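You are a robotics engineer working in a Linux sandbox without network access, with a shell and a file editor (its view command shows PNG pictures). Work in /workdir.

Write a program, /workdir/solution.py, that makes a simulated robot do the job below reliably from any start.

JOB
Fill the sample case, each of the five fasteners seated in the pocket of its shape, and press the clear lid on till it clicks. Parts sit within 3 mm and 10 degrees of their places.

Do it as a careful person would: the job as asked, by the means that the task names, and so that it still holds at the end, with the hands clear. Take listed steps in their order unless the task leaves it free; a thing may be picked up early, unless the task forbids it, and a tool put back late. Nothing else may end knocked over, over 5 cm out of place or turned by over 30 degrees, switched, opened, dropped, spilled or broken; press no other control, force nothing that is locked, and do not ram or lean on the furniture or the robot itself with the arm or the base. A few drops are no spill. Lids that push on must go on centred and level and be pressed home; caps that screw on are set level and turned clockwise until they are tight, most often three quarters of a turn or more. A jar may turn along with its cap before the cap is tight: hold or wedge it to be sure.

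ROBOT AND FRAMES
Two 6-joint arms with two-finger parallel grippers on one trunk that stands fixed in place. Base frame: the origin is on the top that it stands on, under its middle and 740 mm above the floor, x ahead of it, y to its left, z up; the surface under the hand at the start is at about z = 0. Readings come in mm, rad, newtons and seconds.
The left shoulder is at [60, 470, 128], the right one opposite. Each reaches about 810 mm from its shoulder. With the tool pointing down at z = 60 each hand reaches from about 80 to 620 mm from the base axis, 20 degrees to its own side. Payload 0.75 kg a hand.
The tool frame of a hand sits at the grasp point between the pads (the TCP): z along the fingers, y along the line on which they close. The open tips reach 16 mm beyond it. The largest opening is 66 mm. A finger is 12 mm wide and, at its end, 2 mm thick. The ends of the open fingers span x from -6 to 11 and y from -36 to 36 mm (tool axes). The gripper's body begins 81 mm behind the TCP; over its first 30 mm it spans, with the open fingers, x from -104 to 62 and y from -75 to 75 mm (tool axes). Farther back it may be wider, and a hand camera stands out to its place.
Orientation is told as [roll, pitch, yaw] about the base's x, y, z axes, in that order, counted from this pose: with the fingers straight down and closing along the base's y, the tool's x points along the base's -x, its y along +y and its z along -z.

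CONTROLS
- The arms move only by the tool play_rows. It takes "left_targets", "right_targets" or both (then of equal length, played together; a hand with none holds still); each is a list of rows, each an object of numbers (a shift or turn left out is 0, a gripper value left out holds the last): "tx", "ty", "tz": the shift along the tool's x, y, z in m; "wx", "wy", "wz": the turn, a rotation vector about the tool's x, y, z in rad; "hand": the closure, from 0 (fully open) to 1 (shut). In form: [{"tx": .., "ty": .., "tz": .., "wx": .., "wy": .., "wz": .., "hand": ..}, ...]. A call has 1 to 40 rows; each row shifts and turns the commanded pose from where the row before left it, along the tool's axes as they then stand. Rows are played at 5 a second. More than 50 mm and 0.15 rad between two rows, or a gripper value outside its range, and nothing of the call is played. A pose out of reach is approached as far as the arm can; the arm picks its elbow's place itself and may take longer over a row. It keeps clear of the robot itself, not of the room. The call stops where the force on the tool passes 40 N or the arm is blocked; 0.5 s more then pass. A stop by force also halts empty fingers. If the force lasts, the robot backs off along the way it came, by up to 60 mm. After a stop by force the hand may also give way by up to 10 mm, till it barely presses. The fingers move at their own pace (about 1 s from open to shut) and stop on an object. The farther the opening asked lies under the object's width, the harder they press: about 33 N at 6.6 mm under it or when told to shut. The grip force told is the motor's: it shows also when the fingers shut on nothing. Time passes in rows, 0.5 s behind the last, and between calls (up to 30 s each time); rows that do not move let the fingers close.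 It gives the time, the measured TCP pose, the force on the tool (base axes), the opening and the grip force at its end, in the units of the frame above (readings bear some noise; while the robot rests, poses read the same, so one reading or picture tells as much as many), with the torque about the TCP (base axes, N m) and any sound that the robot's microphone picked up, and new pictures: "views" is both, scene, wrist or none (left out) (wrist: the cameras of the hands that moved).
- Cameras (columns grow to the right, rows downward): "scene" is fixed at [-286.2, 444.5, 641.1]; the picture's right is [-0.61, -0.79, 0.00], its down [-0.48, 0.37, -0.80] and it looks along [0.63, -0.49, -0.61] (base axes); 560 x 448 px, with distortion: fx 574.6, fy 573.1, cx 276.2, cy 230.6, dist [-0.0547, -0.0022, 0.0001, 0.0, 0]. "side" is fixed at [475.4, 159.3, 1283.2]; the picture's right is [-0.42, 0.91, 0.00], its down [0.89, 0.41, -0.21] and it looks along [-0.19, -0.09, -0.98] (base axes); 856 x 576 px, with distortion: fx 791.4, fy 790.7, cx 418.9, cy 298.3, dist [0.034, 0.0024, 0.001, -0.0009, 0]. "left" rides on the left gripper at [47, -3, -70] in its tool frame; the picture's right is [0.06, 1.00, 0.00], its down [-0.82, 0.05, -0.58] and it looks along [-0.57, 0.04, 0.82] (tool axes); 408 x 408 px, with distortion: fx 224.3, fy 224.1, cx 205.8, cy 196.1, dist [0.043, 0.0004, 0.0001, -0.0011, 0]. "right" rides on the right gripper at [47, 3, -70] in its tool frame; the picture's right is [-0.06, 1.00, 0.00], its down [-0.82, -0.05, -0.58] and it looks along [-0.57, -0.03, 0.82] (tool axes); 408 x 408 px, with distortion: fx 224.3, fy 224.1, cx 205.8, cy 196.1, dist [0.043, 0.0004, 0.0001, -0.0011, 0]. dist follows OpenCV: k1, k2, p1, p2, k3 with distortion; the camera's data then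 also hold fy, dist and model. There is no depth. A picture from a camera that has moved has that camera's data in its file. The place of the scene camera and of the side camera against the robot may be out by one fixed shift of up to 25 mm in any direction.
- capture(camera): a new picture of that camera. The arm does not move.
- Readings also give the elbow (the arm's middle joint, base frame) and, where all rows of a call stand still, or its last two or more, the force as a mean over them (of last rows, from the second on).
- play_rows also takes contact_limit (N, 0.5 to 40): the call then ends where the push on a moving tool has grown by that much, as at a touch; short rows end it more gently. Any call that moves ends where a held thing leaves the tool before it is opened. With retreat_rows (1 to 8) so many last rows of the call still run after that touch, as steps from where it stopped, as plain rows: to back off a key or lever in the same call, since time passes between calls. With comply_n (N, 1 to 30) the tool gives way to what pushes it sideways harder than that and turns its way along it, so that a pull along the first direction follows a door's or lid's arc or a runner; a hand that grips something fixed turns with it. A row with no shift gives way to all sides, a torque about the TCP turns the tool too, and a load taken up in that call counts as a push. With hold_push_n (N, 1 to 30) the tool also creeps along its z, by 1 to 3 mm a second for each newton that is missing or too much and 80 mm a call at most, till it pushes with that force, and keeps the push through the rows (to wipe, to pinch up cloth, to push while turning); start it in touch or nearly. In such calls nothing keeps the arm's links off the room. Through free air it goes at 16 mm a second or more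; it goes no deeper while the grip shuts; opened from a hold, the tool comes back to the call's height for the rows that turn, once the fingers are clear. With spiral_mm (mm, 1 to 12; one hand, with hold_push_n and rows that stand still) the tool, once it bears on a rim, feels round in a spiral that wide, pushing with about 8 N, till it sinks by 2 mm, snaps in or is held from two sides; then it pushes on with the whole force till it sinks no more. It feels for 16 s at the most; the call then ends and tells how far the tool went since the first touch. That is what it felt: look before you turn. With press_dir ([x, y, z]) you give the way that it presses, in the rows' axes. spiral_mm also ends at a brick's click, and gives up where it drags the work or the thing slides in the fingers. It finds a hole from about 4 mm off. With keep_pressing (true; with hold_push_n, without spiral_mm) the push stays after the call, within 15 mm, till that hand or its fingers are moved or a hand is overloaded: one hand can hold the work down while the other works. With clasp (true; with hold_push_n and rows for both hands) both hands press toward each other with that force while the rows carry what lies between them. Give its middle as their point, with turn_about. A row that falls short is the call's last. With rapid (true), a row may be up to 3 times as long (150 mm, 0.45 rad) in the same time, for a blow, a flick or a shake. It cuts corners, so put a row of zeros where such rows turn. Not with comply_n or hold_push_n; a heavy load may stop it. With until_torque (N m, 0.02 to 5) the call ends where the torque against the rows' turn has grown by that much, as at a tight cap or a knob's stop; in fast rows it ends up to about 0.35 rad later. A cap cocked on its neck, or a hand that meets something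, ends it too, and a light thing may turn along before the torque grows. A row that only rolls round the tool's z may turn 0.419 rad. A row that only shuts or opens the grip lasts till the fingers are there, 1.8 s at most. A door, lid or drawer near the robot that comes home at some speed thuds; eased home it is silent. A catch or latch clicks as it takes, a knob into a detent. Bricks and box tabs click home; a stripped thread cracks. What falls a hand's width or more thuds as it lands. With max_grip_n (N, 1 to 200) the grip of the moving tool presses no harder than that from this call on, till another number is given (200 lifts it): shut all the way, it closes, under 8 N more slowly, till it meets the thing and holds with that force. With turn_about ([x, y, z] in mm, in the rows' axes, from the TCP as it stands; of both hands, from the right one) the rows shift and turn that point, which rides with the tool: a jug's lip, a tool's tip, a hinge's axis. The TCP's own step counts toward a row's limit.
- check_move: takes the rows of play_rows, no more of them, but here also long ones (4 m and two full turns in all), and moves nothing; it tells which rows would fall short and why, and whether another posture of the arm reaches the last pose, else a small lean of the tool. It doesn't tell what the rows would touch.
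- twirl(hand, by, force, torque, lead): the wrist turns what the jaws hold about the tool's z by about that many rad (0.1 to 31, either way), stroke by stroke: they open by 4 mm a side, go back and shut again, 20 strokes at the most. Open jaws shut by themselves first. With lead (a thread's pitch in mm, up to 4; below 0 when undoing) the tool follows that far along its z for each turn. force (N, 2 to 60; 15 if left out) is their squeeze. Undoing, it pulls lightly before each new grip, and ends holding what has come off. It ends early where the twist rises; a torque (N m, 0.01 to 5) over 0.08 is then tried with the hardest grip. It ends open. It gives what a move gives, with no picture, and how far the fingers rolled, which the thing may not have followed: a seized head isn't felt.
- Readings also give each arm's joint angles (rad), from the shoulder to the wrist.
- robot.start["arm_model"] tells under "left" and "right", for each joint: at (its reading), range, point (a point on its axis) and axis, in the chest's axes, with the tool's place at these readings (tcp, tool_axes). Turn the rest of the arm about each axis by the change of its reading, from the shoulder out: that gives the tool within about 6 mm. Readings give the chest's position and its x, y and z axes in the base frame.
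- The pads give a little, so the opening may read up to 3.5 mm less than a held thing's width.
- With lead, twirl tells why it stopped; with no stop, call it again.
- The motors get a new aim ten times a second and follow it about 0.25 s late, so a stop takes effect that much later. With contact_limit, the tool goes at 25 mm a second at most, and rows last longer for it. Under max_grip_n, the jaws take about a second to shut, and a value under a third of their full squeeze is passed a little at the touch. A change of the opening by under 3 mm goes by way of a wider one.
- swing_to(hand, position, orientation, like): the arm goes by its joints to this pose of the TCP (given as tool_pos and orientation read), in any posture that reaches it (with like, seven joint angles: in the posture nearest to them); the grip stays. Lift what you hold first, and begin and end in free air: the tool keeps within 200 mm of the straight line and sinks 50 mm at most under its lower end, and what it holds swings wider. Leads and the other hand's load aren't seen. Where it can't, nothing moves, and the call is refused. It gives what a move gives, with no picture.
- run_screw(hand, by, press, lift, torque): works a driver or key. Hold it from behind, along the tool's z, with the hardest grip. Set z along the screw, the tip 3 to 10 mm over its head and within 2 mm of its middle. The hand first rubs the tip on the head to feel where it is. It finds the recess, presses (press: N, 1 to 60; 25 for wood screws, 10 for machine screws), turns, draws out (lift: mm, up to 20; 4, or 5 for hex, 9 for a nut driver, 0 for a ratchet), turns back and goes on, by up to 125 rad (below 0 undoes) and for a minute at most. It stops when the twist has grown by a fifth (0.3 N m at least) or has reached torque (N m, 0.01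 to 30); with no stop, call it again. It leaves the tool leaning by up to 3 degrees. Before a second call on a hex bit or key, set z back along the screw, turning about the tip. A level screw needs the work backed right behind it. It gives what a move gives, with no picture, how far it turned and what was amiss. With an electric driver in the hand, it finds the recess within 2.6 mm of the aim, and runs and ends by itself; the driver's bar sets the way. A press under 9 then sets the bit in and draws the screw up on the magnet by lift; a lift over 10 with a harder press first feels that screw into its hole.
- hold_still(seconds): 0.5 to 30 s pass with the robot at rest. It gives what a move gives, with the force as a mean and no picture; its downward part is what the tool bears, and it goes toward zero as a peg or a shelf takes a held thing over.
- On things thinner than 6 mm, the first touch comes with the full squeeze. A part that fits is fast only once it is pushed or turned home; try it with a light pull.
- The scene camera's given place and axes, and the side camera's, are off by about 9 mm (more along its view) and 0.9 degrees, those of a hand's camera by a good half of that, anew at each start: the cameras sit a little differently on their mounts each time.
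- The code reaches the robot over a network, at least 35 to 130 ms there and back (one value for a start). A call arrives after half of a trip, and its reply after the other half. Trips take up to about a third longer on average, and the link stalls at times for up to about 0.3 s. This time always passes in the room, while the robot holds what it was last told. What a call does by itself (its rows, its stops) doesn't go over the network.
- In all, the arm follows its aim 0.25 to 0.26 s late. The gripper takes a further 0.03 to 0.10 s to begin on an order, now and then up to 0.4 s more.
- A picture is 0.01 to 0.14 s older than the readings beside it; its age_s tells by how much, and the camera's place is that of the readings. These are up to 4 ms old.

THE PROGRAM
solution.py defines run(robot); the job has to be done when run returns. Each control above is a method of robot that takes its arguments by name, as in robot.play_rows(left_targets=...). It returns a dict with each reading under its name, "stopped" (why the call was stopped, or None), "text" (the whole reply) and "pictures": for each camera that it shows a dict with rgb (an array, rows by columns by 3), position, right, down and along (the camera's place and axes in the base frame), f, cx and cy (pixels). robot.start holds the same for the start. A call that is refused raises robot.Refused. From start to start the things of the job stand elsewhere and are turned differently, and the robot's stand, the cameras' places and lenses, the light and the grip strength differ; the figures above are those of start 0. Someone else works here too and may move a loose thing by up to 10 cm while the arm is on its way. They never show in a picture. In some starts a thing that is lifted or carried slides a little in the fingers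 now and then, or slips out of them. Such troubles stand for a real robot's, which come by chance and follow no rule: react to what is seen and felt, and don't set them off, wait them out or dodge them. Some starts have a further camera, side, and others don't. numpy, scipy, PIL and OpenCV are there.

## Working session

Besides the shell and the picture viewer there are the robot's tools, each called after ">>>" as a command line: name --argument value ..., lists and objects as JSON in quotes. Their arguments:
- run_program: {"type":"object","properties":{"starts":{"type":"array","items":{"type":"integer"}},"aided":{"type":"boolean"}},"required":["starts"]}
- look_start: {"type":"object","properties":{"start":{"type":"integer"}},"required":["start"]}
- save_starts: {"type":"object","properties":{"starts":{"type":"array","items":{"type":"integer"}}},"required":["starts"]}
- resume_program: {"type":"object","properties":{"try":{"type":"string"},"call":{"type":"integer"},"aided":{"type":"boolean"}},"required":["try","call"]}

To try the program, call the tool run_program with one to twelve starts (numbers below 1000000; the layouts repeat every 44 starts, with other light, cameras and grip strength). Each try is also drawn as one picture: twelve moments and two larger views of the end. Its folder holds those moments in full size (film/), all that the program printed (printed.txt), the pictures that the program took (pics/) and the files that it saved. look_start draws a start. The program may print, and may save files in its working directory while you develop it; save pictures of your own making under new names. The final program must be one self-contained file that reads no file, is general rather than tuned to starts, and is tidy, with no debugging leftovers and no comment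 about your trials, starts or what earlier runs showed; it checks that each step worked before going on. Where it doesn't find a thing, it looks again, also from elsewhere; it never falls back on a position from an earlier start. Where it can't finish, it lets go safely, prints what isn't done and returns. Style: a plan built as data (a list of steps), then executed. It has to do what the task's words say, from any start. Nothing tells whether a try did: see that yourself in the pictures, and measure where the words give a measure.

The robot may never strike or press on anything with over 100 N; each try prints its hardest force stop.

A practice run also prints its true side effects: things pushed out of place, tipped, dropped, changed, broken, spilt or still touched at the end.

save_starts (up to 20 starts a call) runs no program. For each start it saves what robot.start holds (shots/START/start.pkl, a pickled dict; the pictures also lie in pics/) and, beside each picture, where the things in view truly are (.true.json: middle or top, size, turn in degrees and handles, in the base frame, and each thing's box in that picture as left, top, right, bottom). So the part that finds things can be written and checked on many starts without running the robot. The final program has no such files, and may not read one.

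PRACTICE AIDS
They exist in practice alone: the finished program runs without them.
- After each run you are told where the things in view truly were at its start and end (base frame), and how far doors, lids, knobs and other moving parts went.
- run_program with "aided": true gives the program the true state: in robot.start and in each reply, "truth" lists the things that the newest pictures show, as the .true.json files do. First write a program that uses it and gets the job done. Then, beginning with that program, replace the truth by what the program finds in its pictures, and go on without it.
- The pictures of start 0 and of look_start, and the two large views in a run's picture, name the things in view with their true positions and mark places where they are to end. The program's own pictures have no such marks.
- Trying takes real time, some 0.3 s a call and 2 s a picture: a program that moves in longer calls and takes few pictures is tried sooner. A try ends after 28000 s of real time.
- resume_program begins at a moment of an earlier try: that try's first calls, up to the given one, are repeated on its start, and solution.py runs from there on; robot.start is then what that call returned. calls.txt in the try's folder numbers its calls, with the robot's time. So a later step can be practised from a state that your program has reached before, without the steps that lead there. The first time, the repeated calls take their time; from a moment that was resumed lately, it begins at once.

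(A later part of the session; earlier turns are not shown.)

```bash
cd /workdir; cat src/i_*.py src/j_*.py src/k_*.py
```

```text
# ---------------------------------------------------------------- moving an arm

FULL_OPENING = 66.0
BORNE = 9.0


class Trouble(Exception):
    """A step didn't come off."""


def between(A, B, share):
    """The pose so far along the straight way from A to B."""
    step = to_vector(inv(A) @ B)
    return A @ from_vector(share * step)


class Arm:
    """One arm, its camera, and what it holds.

    Its joints stick: each follows its aim only once that has crossed a dead band.
    """

    def __init__(self, robot, hand, world):
        self.robot, self.hand, self.world, self.chain = robot, hand, world, world.chains[hand]
        self.heard_click = False
        self.read(robot.start)
        self.aim, self.taken_up = self.joints, np.zeros(6)
        self.first_shot = Shot(robot.start["pictures"][hand])
        self.mount = inv(self.first_shot.pose) @ tool_reading(robot.start, hand)
        self.mount_share = 0.0
        self.load = self.hold = None
        self.load_known = False

    def read(self, reply):
        self.reply = reply
        self.opening, self.force = reply[self.hand + "_opening"], np.array(reply[self.hand + "_ft_force"])
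        self.joints = self.chain.inverse(tool_reading(reply, self.hand))
        self.heard_click |= any(sound in str(reply.get("heard")) for sound in ("snap", "click"))

    @property
    def tool(self):
        return self.world.true_tool(self.hand, self.joints)

    @property
    def load_pose(self):
        """The pose of what the hand holds, in the tool's frame."""
        return inv(self.hold.tool)

    def radius(self, T):
        return np.linalg.norm(T[:2, 3] - self.chain.shoulder[:2])

    def solve(self, tool):
        return self.world.joints_for(self.hand, tool)

    def dead_band(self):
        """Half of each joint's dead band; the shoulder's grows with the weight that it bears."""
        return np.array([2.5, 2.0 + 0.018 * self.radius(self.chain.forward(self.joints)), 7.0, 3.5, 4.0, 3.5]) / 1000

    def line(self, start, end):
        """Joints along the straight way between two tool poses; None where it leaves the arm's reach."""
        count = 2 + int(np.linalg.norm(end[:3, 3] - start[:3, 3]) / 15)
        path = [self.solve(between(start, end, share)) for share in np.linspace(0, 1, count)]
        return None if any(q is None for q in path) else np.array(path)

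    def paced(self, path, pace):
        """Aims along a path, so spaced that the tool goes at most pace mm in a row."""
        fine = np.concatenate([np.linspace(a, b, 4, endpoint=False) for a, b in zip(path, path[1:])] + [path[-1:]])
        poses = [self.chain.forward(q) for q in fine]
        steps = np.array([to_vector(inv(a) @ b) for a, b in zip(poses, poses[1:])])
        turns = np.maximum(np.linalg.norm(steps[:, 3:], axis=1), np.abs(np.diff(fine, axis=0)).max(1))
        effort = np.r_[0, np.cumsum(np.maximum(np.linalg.norm(steps[:, :3], axis=1) / pace, turns / 0.135) + 1e-9)]
        marks = np.linspace(0, effort[-1], int(np.ceil(effort[-1])) + 1)[1:]
        return np.array([np.interp(marks, effort, column) for column in fine.T]).T

    def rows(self, aims):
        poses = [self.chain.forward(q) for q in [self.aim, *aims]]
        steps = [to_vector(inv(a) @ b) / (1000, 1000, 1000, 1, 1, 1) for a, b in zip(poses, poses[1:])]
        return [dict(zip(("tx", "ty", "tz", "wx", "wy", "wz"), step.tolist())) for step in steps]

    def send(self, aims, opening=None, **options):
        """Plays joint aims, one a row."""
        for first in range(0, len(aims), 40):
            rows = self.rows(aims[first:first + 40])
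            if opening is not None:
                rows[0]["hand"] = float(np.clip(1 - opening / FULL_OPENING, 0, 1))
            try:
                self.read(self.robot.play_rows(**{self.hand + "_targets": rows}, **options))
            except self.robot.Refused as refusal:
                raise Trouble(refusal)
            band = self.dead_band()
            for aim in aims[first:first + 40]:
                self.aim, self.taken_up = aim, np.clip(self.taken_up + aim - self.aim, -band, band)
            if self.reply["stopped"] or np.abs(self.aim - self.joints).max() > 0.15:
                self.aim, self.taken_up = self.joints, np.zeros(6)
            if self.reply["stopped"]:
                raise Trouble(self.reply["stopped"])

    def allows(self, path, opening):
        """Whether the robot finds a path in reach and clear of itself."""
        rows = self.rows(path[np.unique(np.linspace(1, len(path) - 1, 30).astype(int))])
        rows[0]["hand"] = 1 - opening / FULL_OPENING
        try:
            return "fall short" not in self.robot.check_move(**{self.hand + "_targets": rows})["text"]
        except self.robot.Refused:
            return False

    def follow(self, path, pace, opening=None):
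        """Goes along a path of joints through free air."""
        band = self.dead_band()
        self.send(self.paced(np.r_[[self.aim], path[1:] - (0, 0.5 * band[1], 0, 0, 0, 0)], pace), opening)

    def move(self, goal, pace=12.0, opening=None):
        """Goes straight from where the tool is to a pose, taking up each joint's dead band first."""
        path = self.line(self.tool, goal)
        if path is None:
            raise Trouble("the pose is out of reach")
        change = path[-1] - path[0]
        slack = np.where(np.abs(change) > 0.0008, np.sign(change) * self.dead_band() - self.taken_up, 0.0)
        self.send(self.paced(path - path[0] + self.aim + slack, pace), opening)

    def lift(self, by):
        """Goes straight up or, at the end of the arm's reach, up by the shoulder alone."""
        goal = shift(z=by) @ self.tool
        if self.line(self.tool, goal) is None:
            self.step(np.r_[0, -by / self.radius(goal), 0, 0, 0, 0], 1 + int(by / 12))
        else:
            self.move(goal)

    def miss(self, goal, point):
        """How far a point of the hand is from where it would be at a pose, and the hand's turn about the vertical."""
        return np.r_[apply(self.tool, point) - apply(goal, point), yaw_of(self.tool @ inv(goal))]

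    def slopes(self, point):
        """The shift of a point of the hand, and the hand's turn, for a turn of each joint."""
        slopes = self.chain.jacobian(self.joints + self.world.errors[self.hand][:6])
        slopes[:3] += np.cross(slopes[3:].T, self.tool[:3, :3] @ point).T
        return slopes

    def step(self, change, rows=1):
        self.send([self.aim + change * (row + 1) / rows for row in range(rows)])

    def sink(self, point, drop):
        self.step(np.linalg.solve(self.slopes(point), (0, 0, -drop, 0, 0, 0)), int(np.ceil(abs(drop) / 1.5)))

    def lower(self, goal, point):
        """Goes straight down in short steps to the height of a pose, or till something bears the hand."""
        for _ in range(16):
            height = self.miss(goal, point)[2]
            if height < 0.6 or self.force[2] > BORNE:
                return
            self.sink(point, np.clip(0.6 * height, 0.8, 6.0))

    def trim(self, goal, point, beside, twist):
        """A step of the wrist, whose joints stick least, toward the plumb line of a pose. False if none was needed."""
        miss, slopes = self.miss(goal, point)[[0, 1, 3]], self.slopes(point)[[0, 1, 5], 3:]
        change = -np.linalg.solve(slopes, miss)
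        astray = np.r_[np.abs(change[:2]) * np.linalg.norm(slopes[:2, :2], axis=0) > beside, abs(miss[2]) > twist]
        if astray.any():
            way = np.sign(change)
            slack = np.maximum(0.4 * self.dead_band()[3:] - way * self.taken_up[3:], 0)
            self.step(np.r_[0, 0, 0, np.where(astray, np.clip(0.65 * change, -0.012, 0.012) + way * slack, 0)])
        return astray.any()

    def feel_round(self, point, radius):
        """Leads a point of the hand once round a small circle, by the wrist."""
        slopes = self.slopes(point)[[0, 1, 5], 3:]
        circle = at_height(np.r_[disc(radius, 8), [(radius, 0), (0, 0)]], 0.0)
        self.send([self.aim + np.r_[0, 0, 0, np.linalg.solve(slopes, aside)] for aside in circle])

    def ease_in(self, goal, point, twist):
        """Sinks to a pose: at first only while it is on the plumb line, and feeling for the way in where it is borne."""
        trims, radii = 0, [1.6, 2.2, 2.8]
        for _ in range(50):
            height, slack = self.miss(goal, point)[2], 1 + 0.1 * trims
            if height < 0.3 or self.force[2] > BORNE and (height < 1.0 or not radii):
                return
            if self.force[2] > BORNE:
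                self.feel_round(point, radii.pop(0))
            elif height > 2.5 and self.trim(goal, point, 0.35 * slack, twist * slack):
                trims += 1
            else:
                self.sink(point, 1.2)
                trims //= 2

    def ease_off(self, point):
        """Takes the hand's weight off what it touches."""
        for _ in range(12):
            if self.force[2] < 0:
                return
            self.sink(point, -np.clip(0.4 * self.force[2], 1.5, 4.5))

    def set_fingers(self, opening):
        self.send([self.aim] * 2, opening)
        for _ in range(3):
            before = self.opening
            self.send([self.aim])
            if abs(self.opening - before) < 0.3:
                break

    def look(self):
        self.send([self.aim], views="wrist")
        shot = Shot(self.reply["pictures"][self.hand])
        if self.mount_share < 0.8 and self.load is None:
            first = self.first_shot, self.robot.start[self.hand + "_opening"]
            fit = calibrate_mount([first, (shot, self.opening)], self.mount)
            if fit.share > self.mount_share:
                self.mount, self.mount_share = fit.T, fit.share
        shot.joints, shot.pose = self.joints, self.tool @ inv(self.mount)
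        shot.hidden = finger_mask(shot, self.mount, self.opening)
        return shot


# ---------------------------------------------------------------- room for the arms

# The gripper behind its fingers: the rail, the stalk behind it, the camera and the wrist.
BODY = np.r_[box_points((-36, 30), (-75, 75), (-111, -81)), box_points((-104, -36), (-26, 26), (-140, -81)),
             box_points((30, 62), (-20, 20), (-90, -60)), box_points((-45, 45), (-45, 45), (-142, -111))]
ELBOW_ROOM = 110.0


def finger_points(opening):
    return np.array([(x, side * (opening / 2 + y), TIP_Z - back)
                     for back in (0, 10, 22, 38, 60) for side in (-1, 1)
                     for x in (-1.1 - 0.37 * back, 8.7 + 0.2 * back) for y in (0.1 * back, 2.2 + 0.43 * back)])


class Room:
    """What stands about, as upright prisms, and how hard a pose is for an arm among them."""

    def __init__(self, world):
        self.world = world
        self.furniture = []
        self.fixed = [(disc(48, 12), 95.0), (disc(24, 12), 2000.0)]
        for chain in world.chains.values():
            self.fixed += [(disc(98, 12) + chain.shoulder[:2], 14.0), (disc(60, 12) + chain.shoulder[:2], 175.0)]

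    def prisms(self, without=()):
        out = self.fixed + self.furniture
        for name, T in self.world.poses.items():
            for points in SOLIDS[name] if name not in without else ():
                out.append((footprint(apply(T, points)), apply(T, points)[:, 2].max()))
        return out

    @staticmethod
    def gap(points, prisms):
        return min(np.maximum(outside(outline, points), points[:, 2] - top).min() for outline, top in prisms)

    def clearance(self, tool, opening, prisms, load=None):
        """The least gap between the hand, with the points of its load, and the prisms."""
        body = apply(tool, BODY)
        points = np.r_[body, apply(tool, finger_points(opening))]
        if load is not None:
            points = np.r_[points, apply(tool, load)]
        return min(self.gap(points, prisms), body[:, 2].min() - 12)

    @staticmethod
    def strain(arm, joints, spare=0.12):
        """What a posture costs; no end of it near a joint's limit or where a wall beside the robot might be met."""
        if joints is None:
            return np.inf
        chain = arm.chain
        margins = np.minimum(joints - chain.limits[:, 0], chain.limits[:, 1] - joints)
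        frames = chain.frames(joints)
        tool = frames[-1] @ chain.tool
        stretch = np.linalg.norm(apply(tool, chain.wrist_in_tool) - chain.shoulder)
        upper_arm = apply(frames[1], chain.shoulder + [(-20, -60, 300), (-20, 60, 300)])
        outward = np.abs(np.r_[upper_arm, apply(tool, BODY)][:, 1]).max() - abs(chain.shoulder[1])
        if margins.min() < spare or joints[4] < 2.5 * spare or stretch > 604 - 60 * spare or outward > ELBOW_ROOM + 6 - 50 * spare:
            return np.inf
        return (max(stretch - 510, 0) / 45) ** 2 + (max(0.4 - margins.min(), 0) / 0.3) ** 2 + (max(0.8 - joints[4], 0) / 0.4) ** 2

    def cost(self, arm, tool, opening, prisms, ample=12.0):
        strain = self.strain(arm, arm.solve(tool))
        if strain == np.inf:
            return strain
        gap = self.clearance(tool, opening, prisms)
        return np.inf if gap < 0.2 * ample else strain + (2.5 * max(1 - gap / ample, 0)) ** 2

    def route(self, arm, goal):
        """A path of joints to a pose: up, across above what is in the way, and down. None where there is none."""
        prisms = self.prisms([arm.load])
        load = None if arm.load is None else apply(arm.load_pose, HULLS[arm.load])
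        start, opening = arm.tool, max(arm.opening, FULL_OPENING * (load is None))
        lows = [lowest(T, finger_points(opening) if load is None else load) for T in (start, goal)]
        for height in (68, 100, 150, 210):
            above = [shift(z=max(height - low, 0)) @ T for low, T in zip(lows, (start, goal))]
            up, down = arm.line(start, above[0]), arm.line(above[1], goal)
            if up is None or down is None:
                continue
            for corners in self.ways_across(arm, up[-1], down[0]):
                across = self.kept_up(arm, corners, min(T[2, 3] for T in above))
                gaps = [self.clearance(arm.world.true_tool(arm.hand, q), opening, prisms, load) for q in across]
                easy = [self.strain(arm, q, 0.02) < np.inf for q in across]
                if min(gaps) >= min(18.0, gaps[0] - 2, gaps[-1] - 2) and easy[-1] and easy == sorted(easy):
                    return np.r_[up, across[1:-1], down]
        return None

    @staticmethod
    def ways_across(arm, start, end):
        """The direct way, and ways round by an easy posture."""
        yield [start, end]
        for waist in ((start[0] + end[0]) / 2, 0.7):
            yield [start, np.array([waist, 0.1, 1.55, 0.0, 1.5, (start[5] + end[5]) / 2]), end]

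    @staticmethod
    def kept_up(arm, corners, height):
        """A fine path through corners, raised where the tool would sink under a height."""
        path = [corners[0]]
        for a, b in zip(corners, corners[1:]):
            for q in np.linspace(a, b, 2 + int((np.abs(b - a) / (0.06, 0.08, 0.1, 0.2, 0.2, 0.25)).max()))[1:]:
                tool = arm.world.true_tool(arm.hand, q)
                raised = arm.solve(shift(z=max(height - tool[2, 3], 0)) @ tool)
                path.append(q if raised is None or np.abs(raised - q).max() > 1 else raised)


# ---------------------------------------------------------------- spotting things in a whole picture

WAYS = disc(1.0, 32)
WORKPLACE = oblong(360.0, 430.0, 1.0) + (300.0, 170.0)


def aligned(T, like, period):
    """Of the poses that look the same, the one that is turned most nearly like another."""
    off = yaw_of(inv(T) @ like) if tilt_of(T) < 45 * DEG else 0.0
    return T @ turn(z=off - wrap(off, period) if period else off)


def hue_mask(image, colour, share=0.48):
    """The pixels that have about a colour's hue and at least a share of its saturation."""
    smooth = cv2.GaussianBlur(image, (0, 0), 0.7)
    chroma = np.linalg.norm(smooth - smooth.mean(2, keepdims=True), axis=2)
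    saturation = np.linalg.norm(colour - colour.mean()) / colour.mean()
    return (tint(smooth, colour) > np.cos(11 * DEG) * chroma) & (chroma > share * saturation * smooth.mean(2) + 0.03)


def blobs(mask, least):
    """The convex hulls of a mask's patches of at least so many pixels."""
    contours, _ = cv2.findContours(mask.astype(np.uint8), cv2.RETR_EXTERNAL, cv2.CHAIN_APPROX_SIMPLE)
    return [cv2.convexHull(c)[:, 0].astype(float) for c in contours if cv2.contourArea(c) >= least]


def extents(pixels):
    return (pixels @ WAYS.T).max(0)


def poses_filling(part, rest, shot, hull):
    """Slides and turns a resting part till it fills a blob; gives poses, with the outlines' misfit as a share of its size."""
    wanted, middle, corners = extents(hull) + 0.5, hull.mean(0), apply(rest, part.corners)
    height = corners[:, 2].mean()
    place = shot.on_plane(middle, height)[0]
    for yaw in np.arange(0, 2 * np.pi if tilt_of(rest) else max(part.period, 0.1), 7.5 * DEG):
        T = flat(place[0], place[1], yaw)
        for _ in range(2):
            gap = wanted - extents(shot.project(apply(inv(shot.pose) @ T, corners)))
            slide = 2 * gap @ WAYS / len(WAYS)
            T = shift(*np.diff(shot.on_plane([middle, middle + slide], height), axis=0)[0]) @ T
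        left = gap - WAYS @ slide
        yield np.hypot(left.std(), 0.5 * left.mean()) / (wanted.mean() + 3), T @ rest


def spot_part(part, shot, masks, shelves, rest):
    """Poses at which a resting part would fill a blob, on the table or on a shelf (outline, height), each with its misfit."""
    found = []
    for hull in [hull for mask in masks for hull in blobs(mask & ~shot.hidden, 12)]:
        place = shot.on_plane(hull.mean(0), part.corners[:, 2].mean())[0]
        radius = extents(hull).mean() * apply(inv(shot.pose), place)[2] / shot.focal[0]
        if 0.55 < 2 * radius / part.size.mean() < 2.0 and outside(WORKPLACE, place) < 0:
            floors = [top for outline, top in shelves if outside(outline, shot.on_plane(hull.mean(0), top)[0]) < 10]
            for floor in [0.0, *floors]:
                poses = sorted(poses_filling(part, shift(z=floor) @ rest, shot, hull), key=lambda item: item[0])
                found += [item for item in poses if item[0] < min(2 * poses[0][0] + 0.02, 0.2)]
    return found


def distinct(found, period, gap=8.0, twist=20 * DEG):
    """The best few of some poses with misfits, leaving out those much like a better one."""
    out = []
    for misfit, T in sorted(found, key=lambda item: item[0]):
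        if len(out) < 6 and all(np.linalg.norm((T - U)[:3, 3]) > gap or twist_between(aligned(T, U, period), U) > twist
                                for _, U in out):
            out.append((misfit, T))
    return out


def spot(name, shot, around, shelves, toppled):
    """Poses in the base frame that a thing might have in a picture, each with its misfit, the likeliest first."""
    if name == "case":
        T, score = search_case(shot, flat(*around[:2, 3]), (260, 260), np.arange(0, 360, 6) * DEG, 4.0)
        found = [search_case(shot, T @ turn(z=flip), (8, 8), np.arange(-4, 4.1, 1.0) * DEG) for flip in (0, np.pi)]
        return distinct([(0.15 * (1 - score), T) for T, score in found if score > 0.2 and outside(WORKPLACE, T[:2, 3]) < 0], 2 * np.pi)
    image = balanced(shot, flat(*around[:2, 3]))
    part, light = PARTS.get(name, HANDLE), cv2.GaussianBlur(image.max(2), (0, 0), 0.7)
    if name == "lid":
        masks = [light < level for level in (0.6, 0.54, 0.48, 0.42, 0.35)]
    else:
        plain, bleached = hue_mask(image, part.colour), hue_mask(image, np.minimum(1.3 * part.colour, 215), 0.24)
        masks = [plain, plain | bleached & (light > 0.85)]
    rests = part.rests if toppled else part.rests[:1]
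    return [item for rest in rests for item in distinct(spot_part(part, shot, masks, shelves, rest), part.period)]


# ---------------------------------------------------------------- what else stands on the table

CARDBOARD, TRAY_GREEN = np.array([165.0, 128.0, 91.0]), np.array([68.0, 128.0, 88.0])
CARTON_TOP, CELL = 125.0, 10.0
CELLS = np.stack(np.meshgrid(np.arange(0, 900, CELL), np.arange(-700, 700, CELL)), -1)
# The scrap tray, and from its middle the dispenser beside it and the foot and ridge of the leaflet behind it.
TRAY_GROUP = [(oblong(70, 70, 8), 25.0), (disc(65, 12) + (-10, -200), 100.0),
              (oblong(97, 210, 1) + (270, -200), 130.0), (oblong(50, 210, 1) + (270, -200), 265.0)]


def coverage(shots, colour, size, level):
    """The cells at a level that some picture shows behind a patch of a colour and size, and those that some picture shows bare."""
    covered, bare = np.zeros((2,) + CELLS.shape[:2], bool)
    for shot in shots:
        mask = hue_mask(balanced(shot, flat(*shot.pose[:2, 3])), colour) & ~shot.hidden
        filled, least = np.zeros(mask.shape, np.uint8), (size * shot.focal[0] / shot.pose[2, 3]) ** 2
        for hull in blobs(cv2.morphologyEx(mask.astype(np.uint8), cv2.MORPH_OPEN, np.ones((3, 3))), least):
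            cv2.fillConvexPoly(filled, hull.astype(np.int32), 1)
        pixels = shot.project(apply(inv(shot.pose), at_height(CELLS, level)))
        seen, behind = shot.shows(pixels, 3), sample(cv2.dilate(filled, np.ones((5, 5))), pixels) > 0
        covered |= seen & behind
        bare |= seen & ~behind & (sample(shot.grey, pixels) > 0.45 * np.median(shot.grey[~shot.hidden]))
    return covered, bare


def cartons(shots):
    """Prisms that hold the cartons: they stand on the cells that no picture shows bare."""
    covered, bare = coverage(shots, CARDBOARD, 48.0, 0.0)
    return [(CELLS[0, 0] + CELL * hull, CARTON_TOP) for hull in blobs(ndimage.binary_dilation(covered & ~bare), 35)]


def tray_group(shots):
    """Prisms that hold the scrap tray and what stands by it, if the tray shows."""
    covered, bare = coverage(shots, TRAY_GREEN, 16.0, 22.0)
    likeness = ndimage.uniform_filter(covered.astype(float) - bare, 15, mode="constant")
    middle = CELLS[np.unravel_index(likeness.argmax(), likeness.shape)]
    return [(outline + middle, top) for outline, top in TRAY_GROUP] if likeness.max() > 0.05 else []
```

```bash
cd /workdir; cat src/l_*.py src/m_*.py
```

```text
# ---------------------------------------------------------------- keeping track of the things

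THINGS = ("case", "lid", *PARTS)
PERIODS = {"case": 2 * np.pi, "lid": np.pi, **{name: part.period for name, part in PARTS.items()}}
LEAST_SHARE = {"case": 0.5, "lid": 0.5, **dict.fromkeys(PARTS, 0.65)}
LOOK_FROM = {"case": 270.0, "lid": 260.0, **dict.fromkeys(PARTS, 190.0)}
# What each thing may come to lie on, within which outline, and how high.
SHELVES = {"lid": [("case", PLATE, CASE_TOP - 3), ("case", PLATE * (2.0, 2.6), CASE_TOP / 2)],
           **dict.fromkeys(PARTS, [("lid", LID, LID_TOP), ("case", BLOCK, CASE_TOP - 3)])}
# The angles from the fingers' direction at which a hand's camera looks down on a thing, or aslant at it.
STEEP, ASLANT = 14 * DEG, 48 * DEG
BALL_MIDDLE = shift(z=9.0)
ROLLS = [BALL_MIDDLE @ turn(*way) @ inv(BALL_MIDDLE)
         for angle, count in ((0, 1), (20, 6), (42, 10), (66, 12), (90, 12), (114, 12)) for way in disc(angle * DEG, count)]
SURVEY = [(260, 330), (490, 330), (510, 70), (240, 50), (340, -120), (130, 230), (140, -120), (180, 460), (300, -330)]


def levelled(T, z):
    return flat(T[0, 3], T[1, 3], yaw_of(T), z)


def apart(A, B):
    return np.linalg.norm(A[:2, 3] - B[:2, 3])


def moved(A, B):
    return apart(A, B) > 25 or twist_between(A, B) > 15 * DEG


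def ranked(costed):
    """The (cost, choice) pairs that can be done at all, cheapest first."""
    return sorted((pair for pair in costed if pair[0] < np.inf), key=lambda pair: pair[0])


class Bench:
    """The arms and the things on the table, as the hands' cameras tell of them."""

    def __init__(self, robot):
        self.world = World({hand: Chain(robot.start, hand) for hand in HANDS}, (*THINGS, "guess"))
        self.poses = self.world.poses
        self.room = Room(self.world)
        self.arms = [Arm(robot, hand, self.world) for hand in HANDS]
        self.seated = {}
        self.wide_shots, self.last_shots = [], deque(maxlen=5)
        self.tuned, self.area = set(), None

    # ------------------------------------------------------------ getting about

    def make_way(self, arm):
        """Parks the other arm on its own side."""
        for other in self.arms:
            if other is not arm:
                self.park(other)

    def park(self, arm):
        side = np.sign(arm.chain.shoulder[1])
        if arm.tool[1, 3] * side < 340 or arm.tool[2, 3] < 170:
            self.travel(arm, pose(DOWN, arm.chain.shoulder + (310, -50 * side, 110)))

    def travel(self, arm, goal, pace=42.0):
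        path = self.room.route(arm, goal)
        if path is None:
            raise Trouble("no free way for the arm")
        arm.follow(path, pace, None if arm.load else FULL_OPENING)

    def viewpoints(self, arm, target, distance, slant, prisms):
        """Tool poses whose camera looks at a point, each with its cost."""
        heading, sight = np.arctan2(*(target - arm.chain.shoulder)[1::-1]), turn(y=-slant)[:3, 2]
        for yaw in np.arange(-150, 181, 30) * DEG:
            for lean in np.array([-15, 0, 15, 30, 45]) * DEG:
                rot = (turn(z=heading + yaw) @ pose(DOWN) @ turn(y=-lean))[:3, :3]
                tool = pose(rot, target - rot @ (inv(arm.mount)[:3, 3] + distance * sight))
                cost = self.room.cost(arm, tool, FULL_OPENING, prisms, 35.0)
                if cost < np.inf:
                    line = target - np.linspace(60, distance, 8)[:, None] * (rot @ sight)
                    cost += 5 * (self.room.gap(line, prisms) < 12) + ((STEEP + lean) / (32 * DEG)) ** 2
                    yield cost + 0.3 * np.abs(arm.solve(tool) - arm.joints).max(), tool

    def look_at(self, xy, distance, arms=None, unlike=(), slant=STEEP):
        """Takes a picture of a place, with the hand turned unlike some poses."""
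        target, prisms = np.r_[xy, 10.0], self.room.prisms()
        for away in (distance, distance + 90):
            options = [(cost + (arm is not self.arms[0]), (arm, tool)) for arm in arms or self.arms
                       for cost, tool in self.viewpoints(arm, target, away, slant, prisms)
                       if all(twist_between(other, tool) > 75 * DEG for other in unlike)]
            for _, (arm, tool) in ranked(options)[:12]:
                path = self.room.route(arm, tool)
                if path is not None:
                    self.make_way(arm)
                    if arm.allows(path, FULL_OPENING):
                        arm.follow(path, 42.0, None if arm.load else FULL_OPENING)
                        shot = arm.look()
                        if arm.load is None:
                            self.last_shots.append((arm, shot))
                        return arm, shot
        return None, None

    # ------------------------------------------------------------ reading pictures

    def spot(self, name, shot, around, toppled):
        shelves = [(footprint(apply(self.poses[under], at_height(outline, 0.0))), height)
                   for under, outline, height in SHELVES.get(name, ()) if under in self.poses]
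        return spot(name, shot, around, shelves, toppled)

    def sunk(self, T):
        """How much of an upright fastener at this pose the case hides."""
        on_case = tilt_of(T) < 45 * DEG and outside(BLOCK, (inv(self.poses["case"]) @ T)[:3, 3]) < 0
        return SUNK + POCKET_FLOOR - T[2, 3] if on_case else -1.0

    def fit(self, name, shot, guess, cov, start=None):
        """Fits a thing's pose in the camera's frame."""
        start = guess if start is None else start
        image = balanced(shot, flat(*(shot.pose @ start)[:2, 3]))
        if name == "case":
            chroma = np.ptp(cv2.GaussianBlur(image, (0, 0), 1.0), axis=2)
            covered = cv2.dilate((chroma > 0.16).astype(np.uint8), np.ones((7, 7)))
            filling = [filling_matcher(part, place, image) for part, place in self.seated.items() if part in PARTS]
            return fit_case(shot, guess, cov, start, [part for part in POCKETS if part not in self.seated], covered, filling)
        match = lid_matcher(shot) if name == "lid" else part_matcher(PARTS[name], image, self.sunk(shot.pose @ start))
        return fit_pose([(shot, match)], guess, cov, (8, 5, 3, 2), start)

    def fit_rolled(self, shots, near, rolls, bias=0.0):
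        """Fits the ball, which may have rolled from a pose, to pictures in turn; gives the fit to the last."""
        best = []
        for roll in rolls:
            T, cov, fits = near @ roll, spread(1.5, (12.0, 12.0, 1.0), BALL_MIDDLE), []
            for shot in shots[1:] + shots:
                fits.append(self.fit("ball", shot, inv(shot.pose) @ T, cov))
                T, cov = shot.pose @ fits[-1].T, fits[-1].cov + spread(1.0, 0.3)
            best.append((np.mean([fit.closeness for fit in fits[-len(shots):]]) - bias * tilt_of(inv(near) @ T), fits[-1]))
        return max(best, key=lambda item: item[0])[1]

    def expect(self, name, arm, shot):
        return self.world.expect(name, arm.hand, shot.joints, arm.mount)

    def learn(self, expected, fit):
        self.world.learn(expected, fit)
        for name, place in self.seated.items():
            self.poses[name] = self.poses["case"] @ place

    def track(self, name, arm, shot, start=None):
        """Refines the pose of a thing that shows where it is expected."""
        expected = self.expect(name, arm, shot)
        fit = self.fit(name, shot, *expected[:2], start)
        if fit.share >= LEAST_SHARE[name] and fit.good >= 15:
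            self.learn(expected, fit)
            return True
        return False

    def observe(self, name, arm, shot, within=np.inf):
        """Finds a thing in a picture, within some way of its last place, and takes in its pose."""
        fits, last = [], self.poses[name]
        for _, T in self.spot(name, shot, last, True):
            if apart(T, last) < within:
                self.world.put("guess", aligned(T, last, PERIODS[name]), 6.0, 8.0)
                fit = self.fit(name, shot, *self.expect("guess", arm, shot)[:2])
                standing = stands(self.poses.pop("guess"))
                fits.append((fit.share * min(fit.good, 30) * (1.0 if standing else 0.9), fit, standing))
        _, fit, standing = max(fits, key=lambda item: item[0], default=(0, None, False))
        if fit is None or fit.share < LEAST_SHARE[name]:
            return False
        guess, cov, _ = self.expect(name, arm, shot)
        off = to_vector(inv(guess) @ fit.T)
        if standing != stands(last) or twist_between(guess, fit.T) > 12 * DEG or off @ np.linalg.solve(cov + fit.cov, off) > 30:
            self.world.put(name, levelled(shot.pose @ fit.T, 0.0) if standing else shot.pose @ fit.T)
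        return self.track(name, arm, shot, fit.T)

    def follow_up(self, name, arm, shot):
        """Sees a thing in a picture, where it is expected or elsewhere."""
        return self.track(name, arm, shot) or self.observe(name, arm, shot)

    def see_neighbours(self, name, arm, shot):
        """Takes note of loose things near this one that have been moved; the large ones get a look of their own if need be."""
        for other in [other for other in self.poses if other != name and other not in self.seated]:
            if apart(self.poses[other], self.poses[name]) < (160 if other in PARTS and name in PARTS else 280):
                if not self.observe(other, arm, shot, 130.0) and other not in PARTS:
                    with suppress(Trouble):
                        self.find(other)

    # ------------------------------------------------------------ searching

    def sweep(self, names, places):
        """Takes wide pictures of one stretch of the table after another; gives what each shows of these things."""
        for xy in places:
            arm, shot = self.look_at(xy, 380.0)
            if shot is not None:
                if self.area is None:
                    self.wide_shots.append((arm, shot))
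                yield {name: distinct(self.spot(name, shot, flat(*xy), False), 0.0, 60.0, np.inf)[:2] for name in names}

    def survey(self):
        best = {}
        for count, sightings in enumerate(self.sweep(THINGS, SURVEY), 1):
            for name, found in sightings.items():
                if found and found[0][0] < best.get(name, np.inf):
                    best[name] = found[0][0]
                    self.world.put(name, found[0][1], 30.0, 40.0)
            if count >= 5 and len(best) == len(THINGS):
                break
        if "case" not in best:
            raise Trouble("the case is nowhere to be seen")
        self.tune(self.arms[0])
        for name in THINGS[1:]:
            with suppress(Trouble):
                self.find(name)
        corners = np.concatenate([apply(T, HULLS[name]) for name, T in self.poses.items()])
        self.area = footprint(corners)

    def map_furniture(self):
        views = [*self.wide_shots, *self.last_shots]
        for arm, shot in views:
            shot.pose = self.world.true_tool(arm.hand, shot.joints) @ inv(arm.mount)
        self.room.furniture = (cartons([shot for arm, shot in views if arm in self.tuned])
                               + tray_group([shot for _, shot in views] + [arm.first_shot for arm in self.arms]))

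    def look_for(self, name, arms=None, unlike=()):
        """Looks at a thing's last place, from a second side if need be; gives the arm that saw it and its picture, or None."""
        for _ in range(2):
            arm, shot = self.look_at(self.poses[name][:2, 3], LOOK_FROM[name], arms, unlike)
            if shot is None:
                break
            if self.observe(name, arm, shot):
                return arm, shot
            unlike = [arm.tool]
        return None

    def find(self, name, arms=None):
        """Sees a thing from near by, where it was last or anywhere else; gives the arm that saw it and its picture."""
        seen = name in self.poses and self.look_for(name, arms)
        if seen:
            return seen
        last = self.poses.get(name)
        for sightings in self.sweep([name], SURVEY if last is None else [last[:2, 3], *SURVEY]):
            for _, T in sightings[name]:
                self.world.put(name, T, 30.0, 40.0)
                seen = self.look_for(name)
                if seen:
                    return seen
                if last is not None:
                    self.world.put(name, last, 30.0, 40.0)
        raise Trouble(f"the {name} is nowhere to be seen")

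    def see_lean(self):
        """The ball's pose, from three looks aslant, in which its knob stands out and shows how it leans."""
        middle, shots, unlike = (self.poses["ball"] @ BALL_MIDDLE)[:3, 3], [], []
        for _ in range(3):
            arm, shot = self.look_at(middle[:2], 190.0, self.tuned, unlike, ASLANT)
            if shot is not None:
                shots.append(shot)
                unlike.append(arm.tool)
        fit = self.fit_rolled(shots, shift(*middle) @ inv(BALL_MIDDLE), ROLLS) if shots else None
        if fit is None or fit.share < LEAST_SHARE["ball"]:
            raise Trouble("it doesn't show how the ball leans")
        return shots[-1].pose @ fit.T

    def tune(self, arm):
        """Learns what an arm's readings are out by from the case, seen from different sides."""
        for again in (False, True):
            if not self.look_for("case", [arm], [arm.tool] if again else []):
                self.find("case")
        self.tuned.add(arm)
        self.map_furniture()


# ---------------------------------------------------------------- choosing how to take hold

# The hand's turn against a thing in degrees, the width between the pads, how much worse that grip is, and where its middle is.
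Grip = namedtuple("Grip", "angle width worse middle", defaults=(0.0, (0.0, 0.0)))
GRIPS = {
    "buckle": [Grip(0, 31.8), Grip(90, 49.8, 0.5)],
    "cube": [Grip(0, 19.0), Grip(90, 19.0)],
    "two-hole": [Grip(0, 19.9), Grip(90, 35.8, 3.0)],
    "ball": [Grip(angle, 19.0) for angle in range(0, 180, 30)],
    "wheel": [Grip(90, 33.4), Grip(0, 27.2, 6.0, (-12.5, 0.0))],
    "lid": [Grip(0, 13.7)],
    "case": [Grip(0, 25.1, 0.0, (-62.0, -3.0)), Grip(0, 31.0, 0.0, (62.0, 0.5))],
}
TIP_LEVELS = {"case": POCKET_FLOOR + 2.0, "lid": LID_TOP + 3.0, "buckle": 6.2, "wheel": 6.7, "two-hole": 6.7, "cube": 7.5, "ball": 6.1}
LEANS = np.array([0, 10, -10, 20, -20, 30, -30, 38, 45]) * DEG
SKEWS = np.array([0, 27, -27]) * DEG
HOVER = 65.0
TOPPLED = 52 * DEG


class Hold:
    """A way for an arm to hold a thing: the tool's pose in the thing's frame. A skew hold only serves to move it to a better place."""

    def __init__(self, name, arm, grip, flip, lean, skew):
        self.name, self.arm, self.width, self.skew, self.tips = name, arm, grip.width, skew, TIP_LEVELS[name]
        self.play = (grip.width + 12 * abs(np.sin(skew))) / np.cos(skew) - grip.width
        self.opening = min(grip.width + self.play + 17, FULL_OPENING)
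        self.cost = grip.worse + (lean / (20 * DEG)) ** 2 + (arm.hand == "right") + 30 * abs(skew) + (name == "ball" and lean < 0)
        self.kind = arm, lean, (grip.angle + flip) % (round(PERIODS[name] / DEG) or 1)
        height = self.tips + 4 * np.cos(lean) + 5 * abs(np.sin(lean))
        heading = turn(z=(grip.angle + flip) * DEG + skew)
        self.tool = shift(*grip.middle, height) @ heading @ pose(DOWN) @ turn(y=-lean) @ shift(-PAD_X, 0, 4 - TIP_Z)

    def too_low(self, at):
        """By how much the open fingers have to stay higher to clear what the thing lies on at this pose."""
        return max(CASE_TOP * raised(self.name, at) + 1.0 - lowest(at @ self.tool, finger_points(self.opening)), 0.0)

    def rest(self):
        """How the hand can leave the thing on the table: upright, or as nearly so as the hand can lean."""
        turns = [pose(DOWN) @ turn(y=-lean) @ pose(self.tool[:3, :3].T) for lean in np.arange(-32, 43, 2) * DEG]
        best = min(turns, key=tilt_of)
        return shift(z=-lowest(best, HULLS[self.name])) @ best if tilt_of(best) > 12 * DEG else np.eye(4)


def all_holds(name, arms):
    holds = [Hold(name, *way) for way in product(arms, GRIPS[name], (0, 180), LEANS, [0.0] if name in ("ball", "case") else SKEWS)]
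    return [hold for hold in holds if hold.width + hold.play < FULL_OPENING - 8]


def toppled_holds(name, arms, at):
    """Holds on a toppled thing as if it stood there, the cheaper the more nearly upright the hand can then leave it."""
    middle = (at @ BALL_MIDDLE)[:3, 3]
    as_if = flat(*middle[:2], np.arctan2(at[1, 2], at[0, 2]), middle[2] - 12.0)
    holds = [Hold(name, arm, GRIPS[name][0], angle, lean, 0.0) for arm, angle, lean in product(arms, range(0, 360, 10), LEANS)]
    for hold in holds:
        hold.tool, hold.play, hold.opening = inv(at) @ as_if @ hold.tool, 8.0, hold.width + 14
        hold.cost = tilt_of(hold.rest()) / (4 * DEG)
    return holds


def places(name):
    """The poses in the case's frame at which a thing is home."""
    home = shift(z=PLATE_TOP) if name == "lid" else shift(*POCKETS[name][0], POCKET_FLOOR)
    return [home @ turn(z=yaw) for yaw in np.arange(0, 2 * np.pi - 0.01, PERIODS[name] or 30 * DEG)]


class Chooser:
    """Ranks the ways to bring a thing home, or to where it can be taken better."""

    def __init__(self, bench, name):
        self.bench, self.name, self.room = bench, name, bench.room
        self.prisms = self.room.prisms([name])
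        self.beside_case = self.room.prisms([name, "case"] + list(bench.seated) * (name == "lid"))
        self.onward, known = {}, {}
        for hold in all_holds(name, bench.arms):
            if hold.kind not in known and not hold.skew:
                known[hold.kind] = min((cost for cost, _ in self.homes(hold)), default=np.inf)
            self.onward[hold] = np.inf if hold.skew else known[hold.kind]
        self.detour = min(hold.cost + cost for hold, cost in self.onward.items()) + 7.0

    def cost(self, hold, at):
        """What it costs to come straight down to a thing at this pose."""
        tool = at @ hold.tool
        cost = self.room.cost(hold.arm, tool, hold.opening, self.beside_case if raised(self.name, at) else self.prisms)
        return cost if cost == np.inf else max(cost, self.room.strain(hold.arm, hold.arm.solve(shift(z=HOVER + 5) @ tool)))

    def homes(self, hold):
        """The thing's places in the case for a hold, each with its cost; better where the camera faces the case."""
        costed = []
        for place in places(self.name):
            ahead = apply(place @ hold.tool, (-45.0, 0.0, 0.0))
            blind = (self.name != "lid") * max(outside(BLOCK, ahead) + 10, 0) / 40
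            costed.append((self.cost(hold, self.bench.poses["case"] @ place) + blind, place))
        return ranked(costed)

    def holds(self, at):
        """The holds on the thing where it lies, best first."""
        if tilt_of(at) > TOPPLED:
            return ranked([(hold.cost + self.cost(hold, at), hold) for hold in toppled_holds(self.name, self.bench.arms, at)])
        return ranked([(hold.cost + self.cost(hold, at) + min(onward, self.detour) + (hold.too_low(at) / 3) ** 2, hold)
                       for hold, onward in self.onward.items()])

    def spots(self, hold):
        """Free poses on the table where a hold can leave the thing, best first for taking it home from there."""
        finishing = [other for _, other in ranked([(other.cost + cost, other) for other, cost in self.onward.items()])[:8]]
        area, rest, costed = self.bench.area, hold.rest(), []
        grid = np.stack(np.meshgrid(*(np.arange(a, b, 40.0) for a, b in zip(area.min(0), area.max(0)))), -1).reshape(-1, 2)
        for xy in grid[outside(area, grid) < 0]:
            for yaw in np.arange(0, 360, 30) * DEG:
                at = flat(*xy, yaw)
                cost = self.cost(hold, at @ rest) if self.room.gap(apply(at, HULLS[self.name]), self.prisms) > 15 else np.inf
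                if cost < 12:
                    costed.append((cost + min((other.cost + self.onward[other] + self.cost(other, at) for other in finishing),
                                              default=0.0) + apart(at, hold.arm.tool) / 300, at @ rest))
        return ranked(costed)
```

```bash
cd /workdir; cat src/n_*.py src/o_*.py; cat dev/mk.sh; cat dev/ed.py
```

```text
# ---------------------------------------------------------------- the job

TIPS = np.array([PAD_X, 0.0, TIP_Z])
HARDEST_PRESS = 36.0
FOOT_ROOM = 116.0
MOST_LEAN = 6.5 * DEG


class Job(Bench):
    """The steps of the job; achieved and seated tell what holds so far, upset which things may not stand upright."""

    def __init__(self, robot):
        super().__init__(robot)
        self.achieved, self.upset = set(), set()

    # ------------------------------------------------------------ taking hold

    def reaches(self, arm, tool, opening):
        """Whether there is a way to above a pose and down to it."""
        above = shift(z=HOVER) @ tool
        path, down = self.room.route(arm, above), arm.line(above, tool)
        if path is None or down is None:
            return False
        self.make_way(arm)
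        return arm.allows(np.r_[path, down], opening)

    def fetch(self, name):
        """Finds a thing and takes it, unless a hand has it already; gives that hand's arm."""
        for arm in self.arms:
            if arm.load == name:
                return arm
        self.free_hands()
        self.see_neighbours(name, *self.find(name))
        self.map_furniture()
        if not stands(self.poses[name]):
            self.upset.add(name)
        if name == "ball" and name in self.upset:
            self.world.put(name, self.see_lean())
        for _, hold in Chooser(self, name).holds(self.poses[name])[:40]:
            if hold.arm not in self.tuned:
                self.tune(hold.arm)
            if self.reaches(hold.arm, self.poses[name] @ hold.tool, hold.opening):
                self.pick(name, hold)
                return hold.arm
        raise Trouble(f"no way to take the {name}")

    def grasp(self, name, hold):
        """Comes down on a thing, looking on the way, and shuts the fingers on it."""
        arm, planned = hold.arm, self.poses[name]

        def goal(height):
            return shift(z=height + hold.too_low(self.poses[name])) @ self.poses[name] @ hold.tool

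        self.travel(arm, goal(HOVER))
        if not self.follow_up(name, arm, arm.look()) or moved(planned, self.poses[name]):
            raise Trouble(f"the {name} isn't where it was")
        arm.move(goal(SOLIDS[name][-1][:, 2].max() - hold.tips + 9), 15.0, hold.opening)
        if not self.track(name, arm, arm.look()):
            raise Trouble(f"the {name} isn't where it was")
        arm.move(goal(8.0), 8.0)
        if raised(name, self.poses[name]):
            arm.ease_in(goal(0.0), TIPS, 0.03)
        arm.lower(goal(0.5), TIPS)
        if arm.miss(goal(0.0), TIPS)[2] < -1.2:
            arm.move(goal(0.0))
        arm.set_fingers(0.0)
        arm.hold = hold
        if not -4.5 < arm.opening - hold.width < hold.play + 2.5:
            self.release(arm)
            raise Trouble(f"the fingers missed the {name}")

    def pick(self, name, hold):
        self.grasp(name, hold)
        arm = hold.arm
        lying, squared = inv(arm.tool) @ self.poses[name], inv(hold.tool) @ turn(z=hold.skew)
        arm.load, hold.tool = name, inv(pose(squared[:3, :3], (lying[0, 3], 0.0, lying[2, 3])))
        standing = stands(self.poses.pop(name))
        doubt = ((1.5, 1.5, 0.3), (1.0, 1.0, 3.0)) if standing else (2.0, 6.0)
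        arm.load_known = self.see_load(arm, arm.look(), *doubt) and (standing or name == "ball") and not hold.skew

    def see_load(self, arm, shot, slide=0.4, twist=0.7):
        """Refits where the load sits in the hand, allowing for a slip once it is off the table; False if it doesn't show."""
        guess = arm.mount @ arm.load_pose
        fit = self.fit(arm.load, shot, guess, spread(slide, twist))
        if fit.share < 0.8 and raised(arm.load, shot.pose @ guess):
            if arm.load == "ball":
                slid = self.fit_rolled([shot], shot.pose @ guess, ROLLS[:17], 0.06)
            else:
                slid = self.fit(arm.load, shot, guess, spread(3.0, 8.0))
            fit = slid if slid.share > fit.share + 0.1 else fit
        if fit.share < LEAST_SHARE[arm.load]:
            return False
        arm.hold.tool = inv(fit.T) @ arm.mount
        for piece in SCREENS[arm.load]:
            shot.hide(apply(fit.T, piece))
        return True

    @staticmethod
    def tips_over(arm):
        """How far the fingertips are above the load's underside."""
        return lowest(inv(arm.load_pose), finger_points(arm.opening))

    def well_held(self, arm):
        """Whether the load can go far enough into its place before the fingertips meet the case."""
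        return arm.load_known and self.tips_over(arm) > 3.6

    # ------------------------------------------------------------ letting go

    @staticmethod
    def release(arm):
        arm.ease_off(TIPS)
        arm.load = None
        arm.set_fingers(min(max(arm.hold.opening, arm.opening + 12), FULL_OPENING))
        arm.lift(45.0)

    def let_go(self, arm):
        name, T = arm.load, arm.tool @ arm.load_pose
        self.world.put(name, T if raised(name, T) or tilt_of(T) > TOPPLED else levelled(T, 0.0))
        self.release(arm)

    def set_down(self, arm):
        """Leaves the load at a free place on the table, or else on whatever is under it."""
        def tool(at, height):
            return shift(z=height) @ at @ inv(arm.load_pose)

        spots = Chooser(self, arm.load).spots(arm.hold)[:12]
        place = next((at for _, at in spots if self.reaches(arm, tool(at, 0.0), arm.hold.opening)), None)
        if place is None:
            place = shift(z=-lowest(arm.tool @ arm.load_pose, HULLS[arm.load])) @ arm.tool @ arm.load_pose
            arm.move(tool(place, HOVER))
        else:
            self.travel(arm, tool(place, HOVER))
            self.see_load(arm, arm.look())
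            arm.move(tool(place, 14.0))
        arm.lower(tool(place, -2.0), TIPS)
        self.let_go(arm)

    def free_hands(self):
        for arm in self.arms:
            if arm.load:
                self.set_down(arm)

    def recover(self):
        """Takes note of a load that is lost, and lifts the hands clear of the things."""
        for arm in self.arms:
            if arm.load:
                with suppress(Trouble):
                    arm.set_fingers(0.0)
                if arm.opening < 0.4 * arm.hold.width:
                    self.world.put(arm.load, levelled(arm.tool @ arm.load_pose, 0.0), 60.0, 90.0)
                    self.upset.add(arm.load)
                    self.achieved.discard("checked")
                    arm.load = None
            height = lowest(arm.tool @ arm.load_pose, HULLS[arm.load]) if arm.load else lowest(arm.tool, finger_points(arm.opening))
            if height < 60:
                arm.lift(70 - height)

    # ------------------------------------------------------------ bringing home

    def sight(self, arm):
        """Takes a picture; refits the load in the hand and the case under it."""
        shot = arm.look()
        if not self.see_load(arm, shot):
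            arm.load_known = False
            raise Trouble(f"the {arm.load} has shifted in the hand")
        before = self.poses["case"]
        if not self.follow_up("case", arm, shot):
            self.recover()
            self.find("case", [arm])
        elif not moved(before, self.poses["case"]):
            return
        self.achieved.discard("room")
        raise Trouble("the case isn't where it was")

    def over(self, arm, place, height):
        """The tool's pose with the load so high above a place in the case."""
        return self.poses["case"] @ shift(z=height) @ place @ inv(arm.load_pose)

    def offset(self, arm, place):
        """How far the load is from a place in the case: shifts and turns."""
        return to_vector(inv(self.poses["case"] @ place) @ arm.tool @ arm.load_pose)

    def carry(self, name):
        """Brings a thing above its place, by way of the table where it has to be taken anew; gives the arm and the place."""
        for _ in range(5):
            arm = self.fetch(name)
            chooser = Chooser(self, name)
            homes = [place for cost, place in chooser.homes(arm.hold) if cost <= chooser.detour + 1 and self.well_held(arm)]
            place = next((place for place in homes if self.reaches(arm, self.over(arm, place, 0.0), arm.hold.opening)), None)
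            if place is None:
                self.set_down(arm)
                continue
            self.travel(arm, self.over(arm, place, HOVER))
            self.sight(arm)
            if self.well_held(arm) and chooser.cost(arm.hold, self.poses["case"] @ place) <= chooser.detour + 3:
                return arm, place
        raise Trouble(f"no way to the case with the {name}")

    def enter(self, arm, place):
        """Lowers the load well past the case's top, looking and correcting on the way."""
        rim, point = CASE_TOP - place[2, 3], arm.load_pose[:3, 3]
        for _ in range(3):
            arm.move(self.over(arm, place, rim + 18))
            self.sight(arm)
            arm.move(self.over(arm, place, rim + 9), 6.0)
            arm.lower(self.over(arm, place, rim + 4), point)
            self.sight(arm)
            depth = np.clip(self.tips_over(arm) - 0.8, 3.0, 4.0)
            arm.ease_in(self.over(arm, place, rim - depth), point, 0.004 if arm.load == "lid" else 0.012)
            self.world.loosen("case", 1.0, 0.5)
            self.sight(arm)
            offset = self.offset(arm, place)
            if offset[2] < rim - 2.4 and np.linalg.norm(offset[:2]) < 3.0:
                return
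        arm.load_known = False
        raise Trouble(f"the {arm.load} doesn't go in")

    def see_seat(self, name, arm, shot):
        """Whether a fastener shows seated where it was left; refines its place as a mark on the case."""
        case = self.expect("case", arm, shot)[0]
        fit = self.fit(name, shot, case @ self.seated[name], spread((1.5, 1.5, 0.3), (1.0, 1.0, 4.0)))
        seat = levelled(inv(case) @ fit.T, POCKET_FLOOR)
        if fit.share < LEAST_SHARE[name] or apart(seat, shift(*POCKETS[name][0])) > 3.0:
            return False
        self.seated[name] = seat
        return True

    # ------------------------------------------------------------ shifting the case

    def crowding(self):
        """The shift that takes the case to where its lid passes the arms' feet; None if it needs none."""
        rim = apply(self.poses["case"], at_height(along_outline(LID, 2.0)[0], 0.0))[:, :2]
        away = min((point - arm.chain.shoulder[:2] for arm in self.arms for point in rim), key=np.linalg.norm)
        lack = FOOT_ROOM - np.linalg.norm(away)
        return shift(*(lack + 9) * unit(away)) if lack > 0 else None

    def draw_case(self, by):
        """Draws the case along the table by a bridge between two empty pockets."""
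        prisms, case = self.room.prisms(["case"]), self.poses["case"]
        holds = all_holds("case", self.tuned)
        for _, hold in ranked([(hold.cost + self.room.cost(hold.arm, case @ hold.tool, hold.opening, prisms), hold) for hold in holds]):
            arm, tool = hold.arm, case @ hold.tool
            if self.reaches(arm, tool, hold.opening) and self.room.cost(arm, by @ tool, hold.opening, prisms) < np.inf:
                self.grasp("case", hold)
                self.world.put("case", by @ self.poses["case"])
                arm.move(shift(z=2) @ by @ arm.tool, 5.0)
                self.release(arm)
                return
        raise Trouble("no way to shift the case")

    # ------------------------------------------------------------ the steps

    def get_bearings(self):
        self.survey()
        self.achieved.add("found")

    def make_room(self):
        for _ in range(3):
            self.find("case")
            by = self.crowding()
            if by is None:
                self.achieved.add("room")
                return
            self.free_hands()
            self.draw_case(by)
        raise Trouble("the case stays too near an arm's foot")

    def stow(self, name):
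        arm, place = self.carry(name)
        self.enter(arm, place)
        arm.lower(self.over(arm, place, -0.6), arm.load_pose[:3, 3])
        self.let_go(arm)
        self.seated[name] = place
        self.world.loosen("case", 1.0, 0.5)
        shot = arm.look()
        if not (self.track("case", arm, shot) and self.see_seat(name, arm, shot) or self.see_seat(name, *self.find("case"))):
            del self.seated[name]
            raise Trouble(f"the {name} isn't seated")

    def check_filling(self):
        """Looks at the uncovered case till each fastener has shown seated from two sides, and the ball upright."""
        self.free_hands()
        self.find("lid")
        if not stands(self.poses["lid"]):
            self.set_down(self.fetch("lid"))
        unlike, sightings = [], Counter()
        for _ in range(3):
            arm, shot = self.look_for("case", None, unlike) or self.find("case")
            unlike = [arm.tool]
            sightings.update(name for name in PARTS if self.see_seat(name, arm, shot))
            astray = [name for name in PARTS if sightings[name] < 2]
            if not astray:
                break
        if not astray and tilt_of(self.see_lean()) > MOST_LEAN:
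            astray = ["ball"]
        for name in astray:
            del self.seated[name]
        if astray:
            raise Trouble("not seated: " + ", ".join(astray))
        self.achieved.add("checked")

    def close(self):
        arm, place = self.carry("lid")
        self.enter(arm, place)
        arm.heard_click = False
        with suppress(Trouble):
            for _ in range(30):
                if arm.force[2] > HARDEST_PRESS or arm.heard_click and self.offset(arm, place)[2] < 2.0:
                    break
                arm.sink(arm.load_pose[:3, 3], 1.5)
        if not arm.heard_click:
            self.achieved.discard("checked")
            raise Trouble("the lid hasn't clicked home")
        self.achieved.add("closed")
        self.let_go(arm)

    def withdraw(self):
        for arm in self.arms:
            if arm.load and "closed" in self.achieved:
                self.let_go(arm)
        self.free_hands()
        for arm in self.arms:
            self.park(arm)
        self.achieved.add("clear")


# ---------------------------------------------------------------- the plan

# Steps of one stage may be taken in any order. A step waits for the results that it needs.
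Step = namedtuple("Step", "stage title action arguments needs achieves")
PLAN = [
    Step(1, "find the things", Job.get_bearings, (), (), "found"),
    Step(2, "make room round the case", Job.make_room, (), ("found",), "room"),
    *(Step(3, f"seat the {name}", Job.stow, (name,), ("found",), name) for name in PARTS),
    Step(4, "check the filling", Job.check_filling, (), tuple(PARTS), "checked"),
    Step(5, "press the lid on", Job.close, (), ("checked",), "closed"),
    Step(6, "take the hands clear", Job.withdraw, (), (), "clear"),
]
TRIES = 8


def run(robot):
    """Takes the first step whose result doesn't hold, again and again, till none is left that may be tried."""
    job, failures, troubled = Job(robot), Counter(), False
    while True:
        holds = job.achieved.union(job.seated)
        undone = [step for step in PLAN if step.achieves not in holds]
        possible = [step for step in undone if holds.issuperset(step.needs) and failures[step] < TRIES]
        if not possible:
            break
        step = min(possible, key=lambda step: (step.stage, failures[step] // 3))
        try:
            if troubled:
                job.recover()
                troubled = False
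            else:
                step.action(job, *step.arguments)
        except Trouble as trouble:
            print(f"{step.title}: {trouble}")
            failures[step] += 1
            troubled = True
    print("Not done: " + "; ".join(step.title for step in undone) if undone else "The case is filled and its lid has clicked home.")
#!/bin/bash
# experiment build: library + recorder + given file
cat /workdir/src/[a-y]_*.py /workdir/dev/devlib.py /workdir/dev/$1 > /workdir/solution.py
def sub(path,*pairs):
    s=open('/workdir/src/'+path).read()
    for a,b in zip(pairs[::2],pairs[1::2]):
        assert s.count(a)==1,(path,a,s.count(a))
        s=s.replace(a,b)
    open('/workdir/src/'+path,'w').write(s)
```

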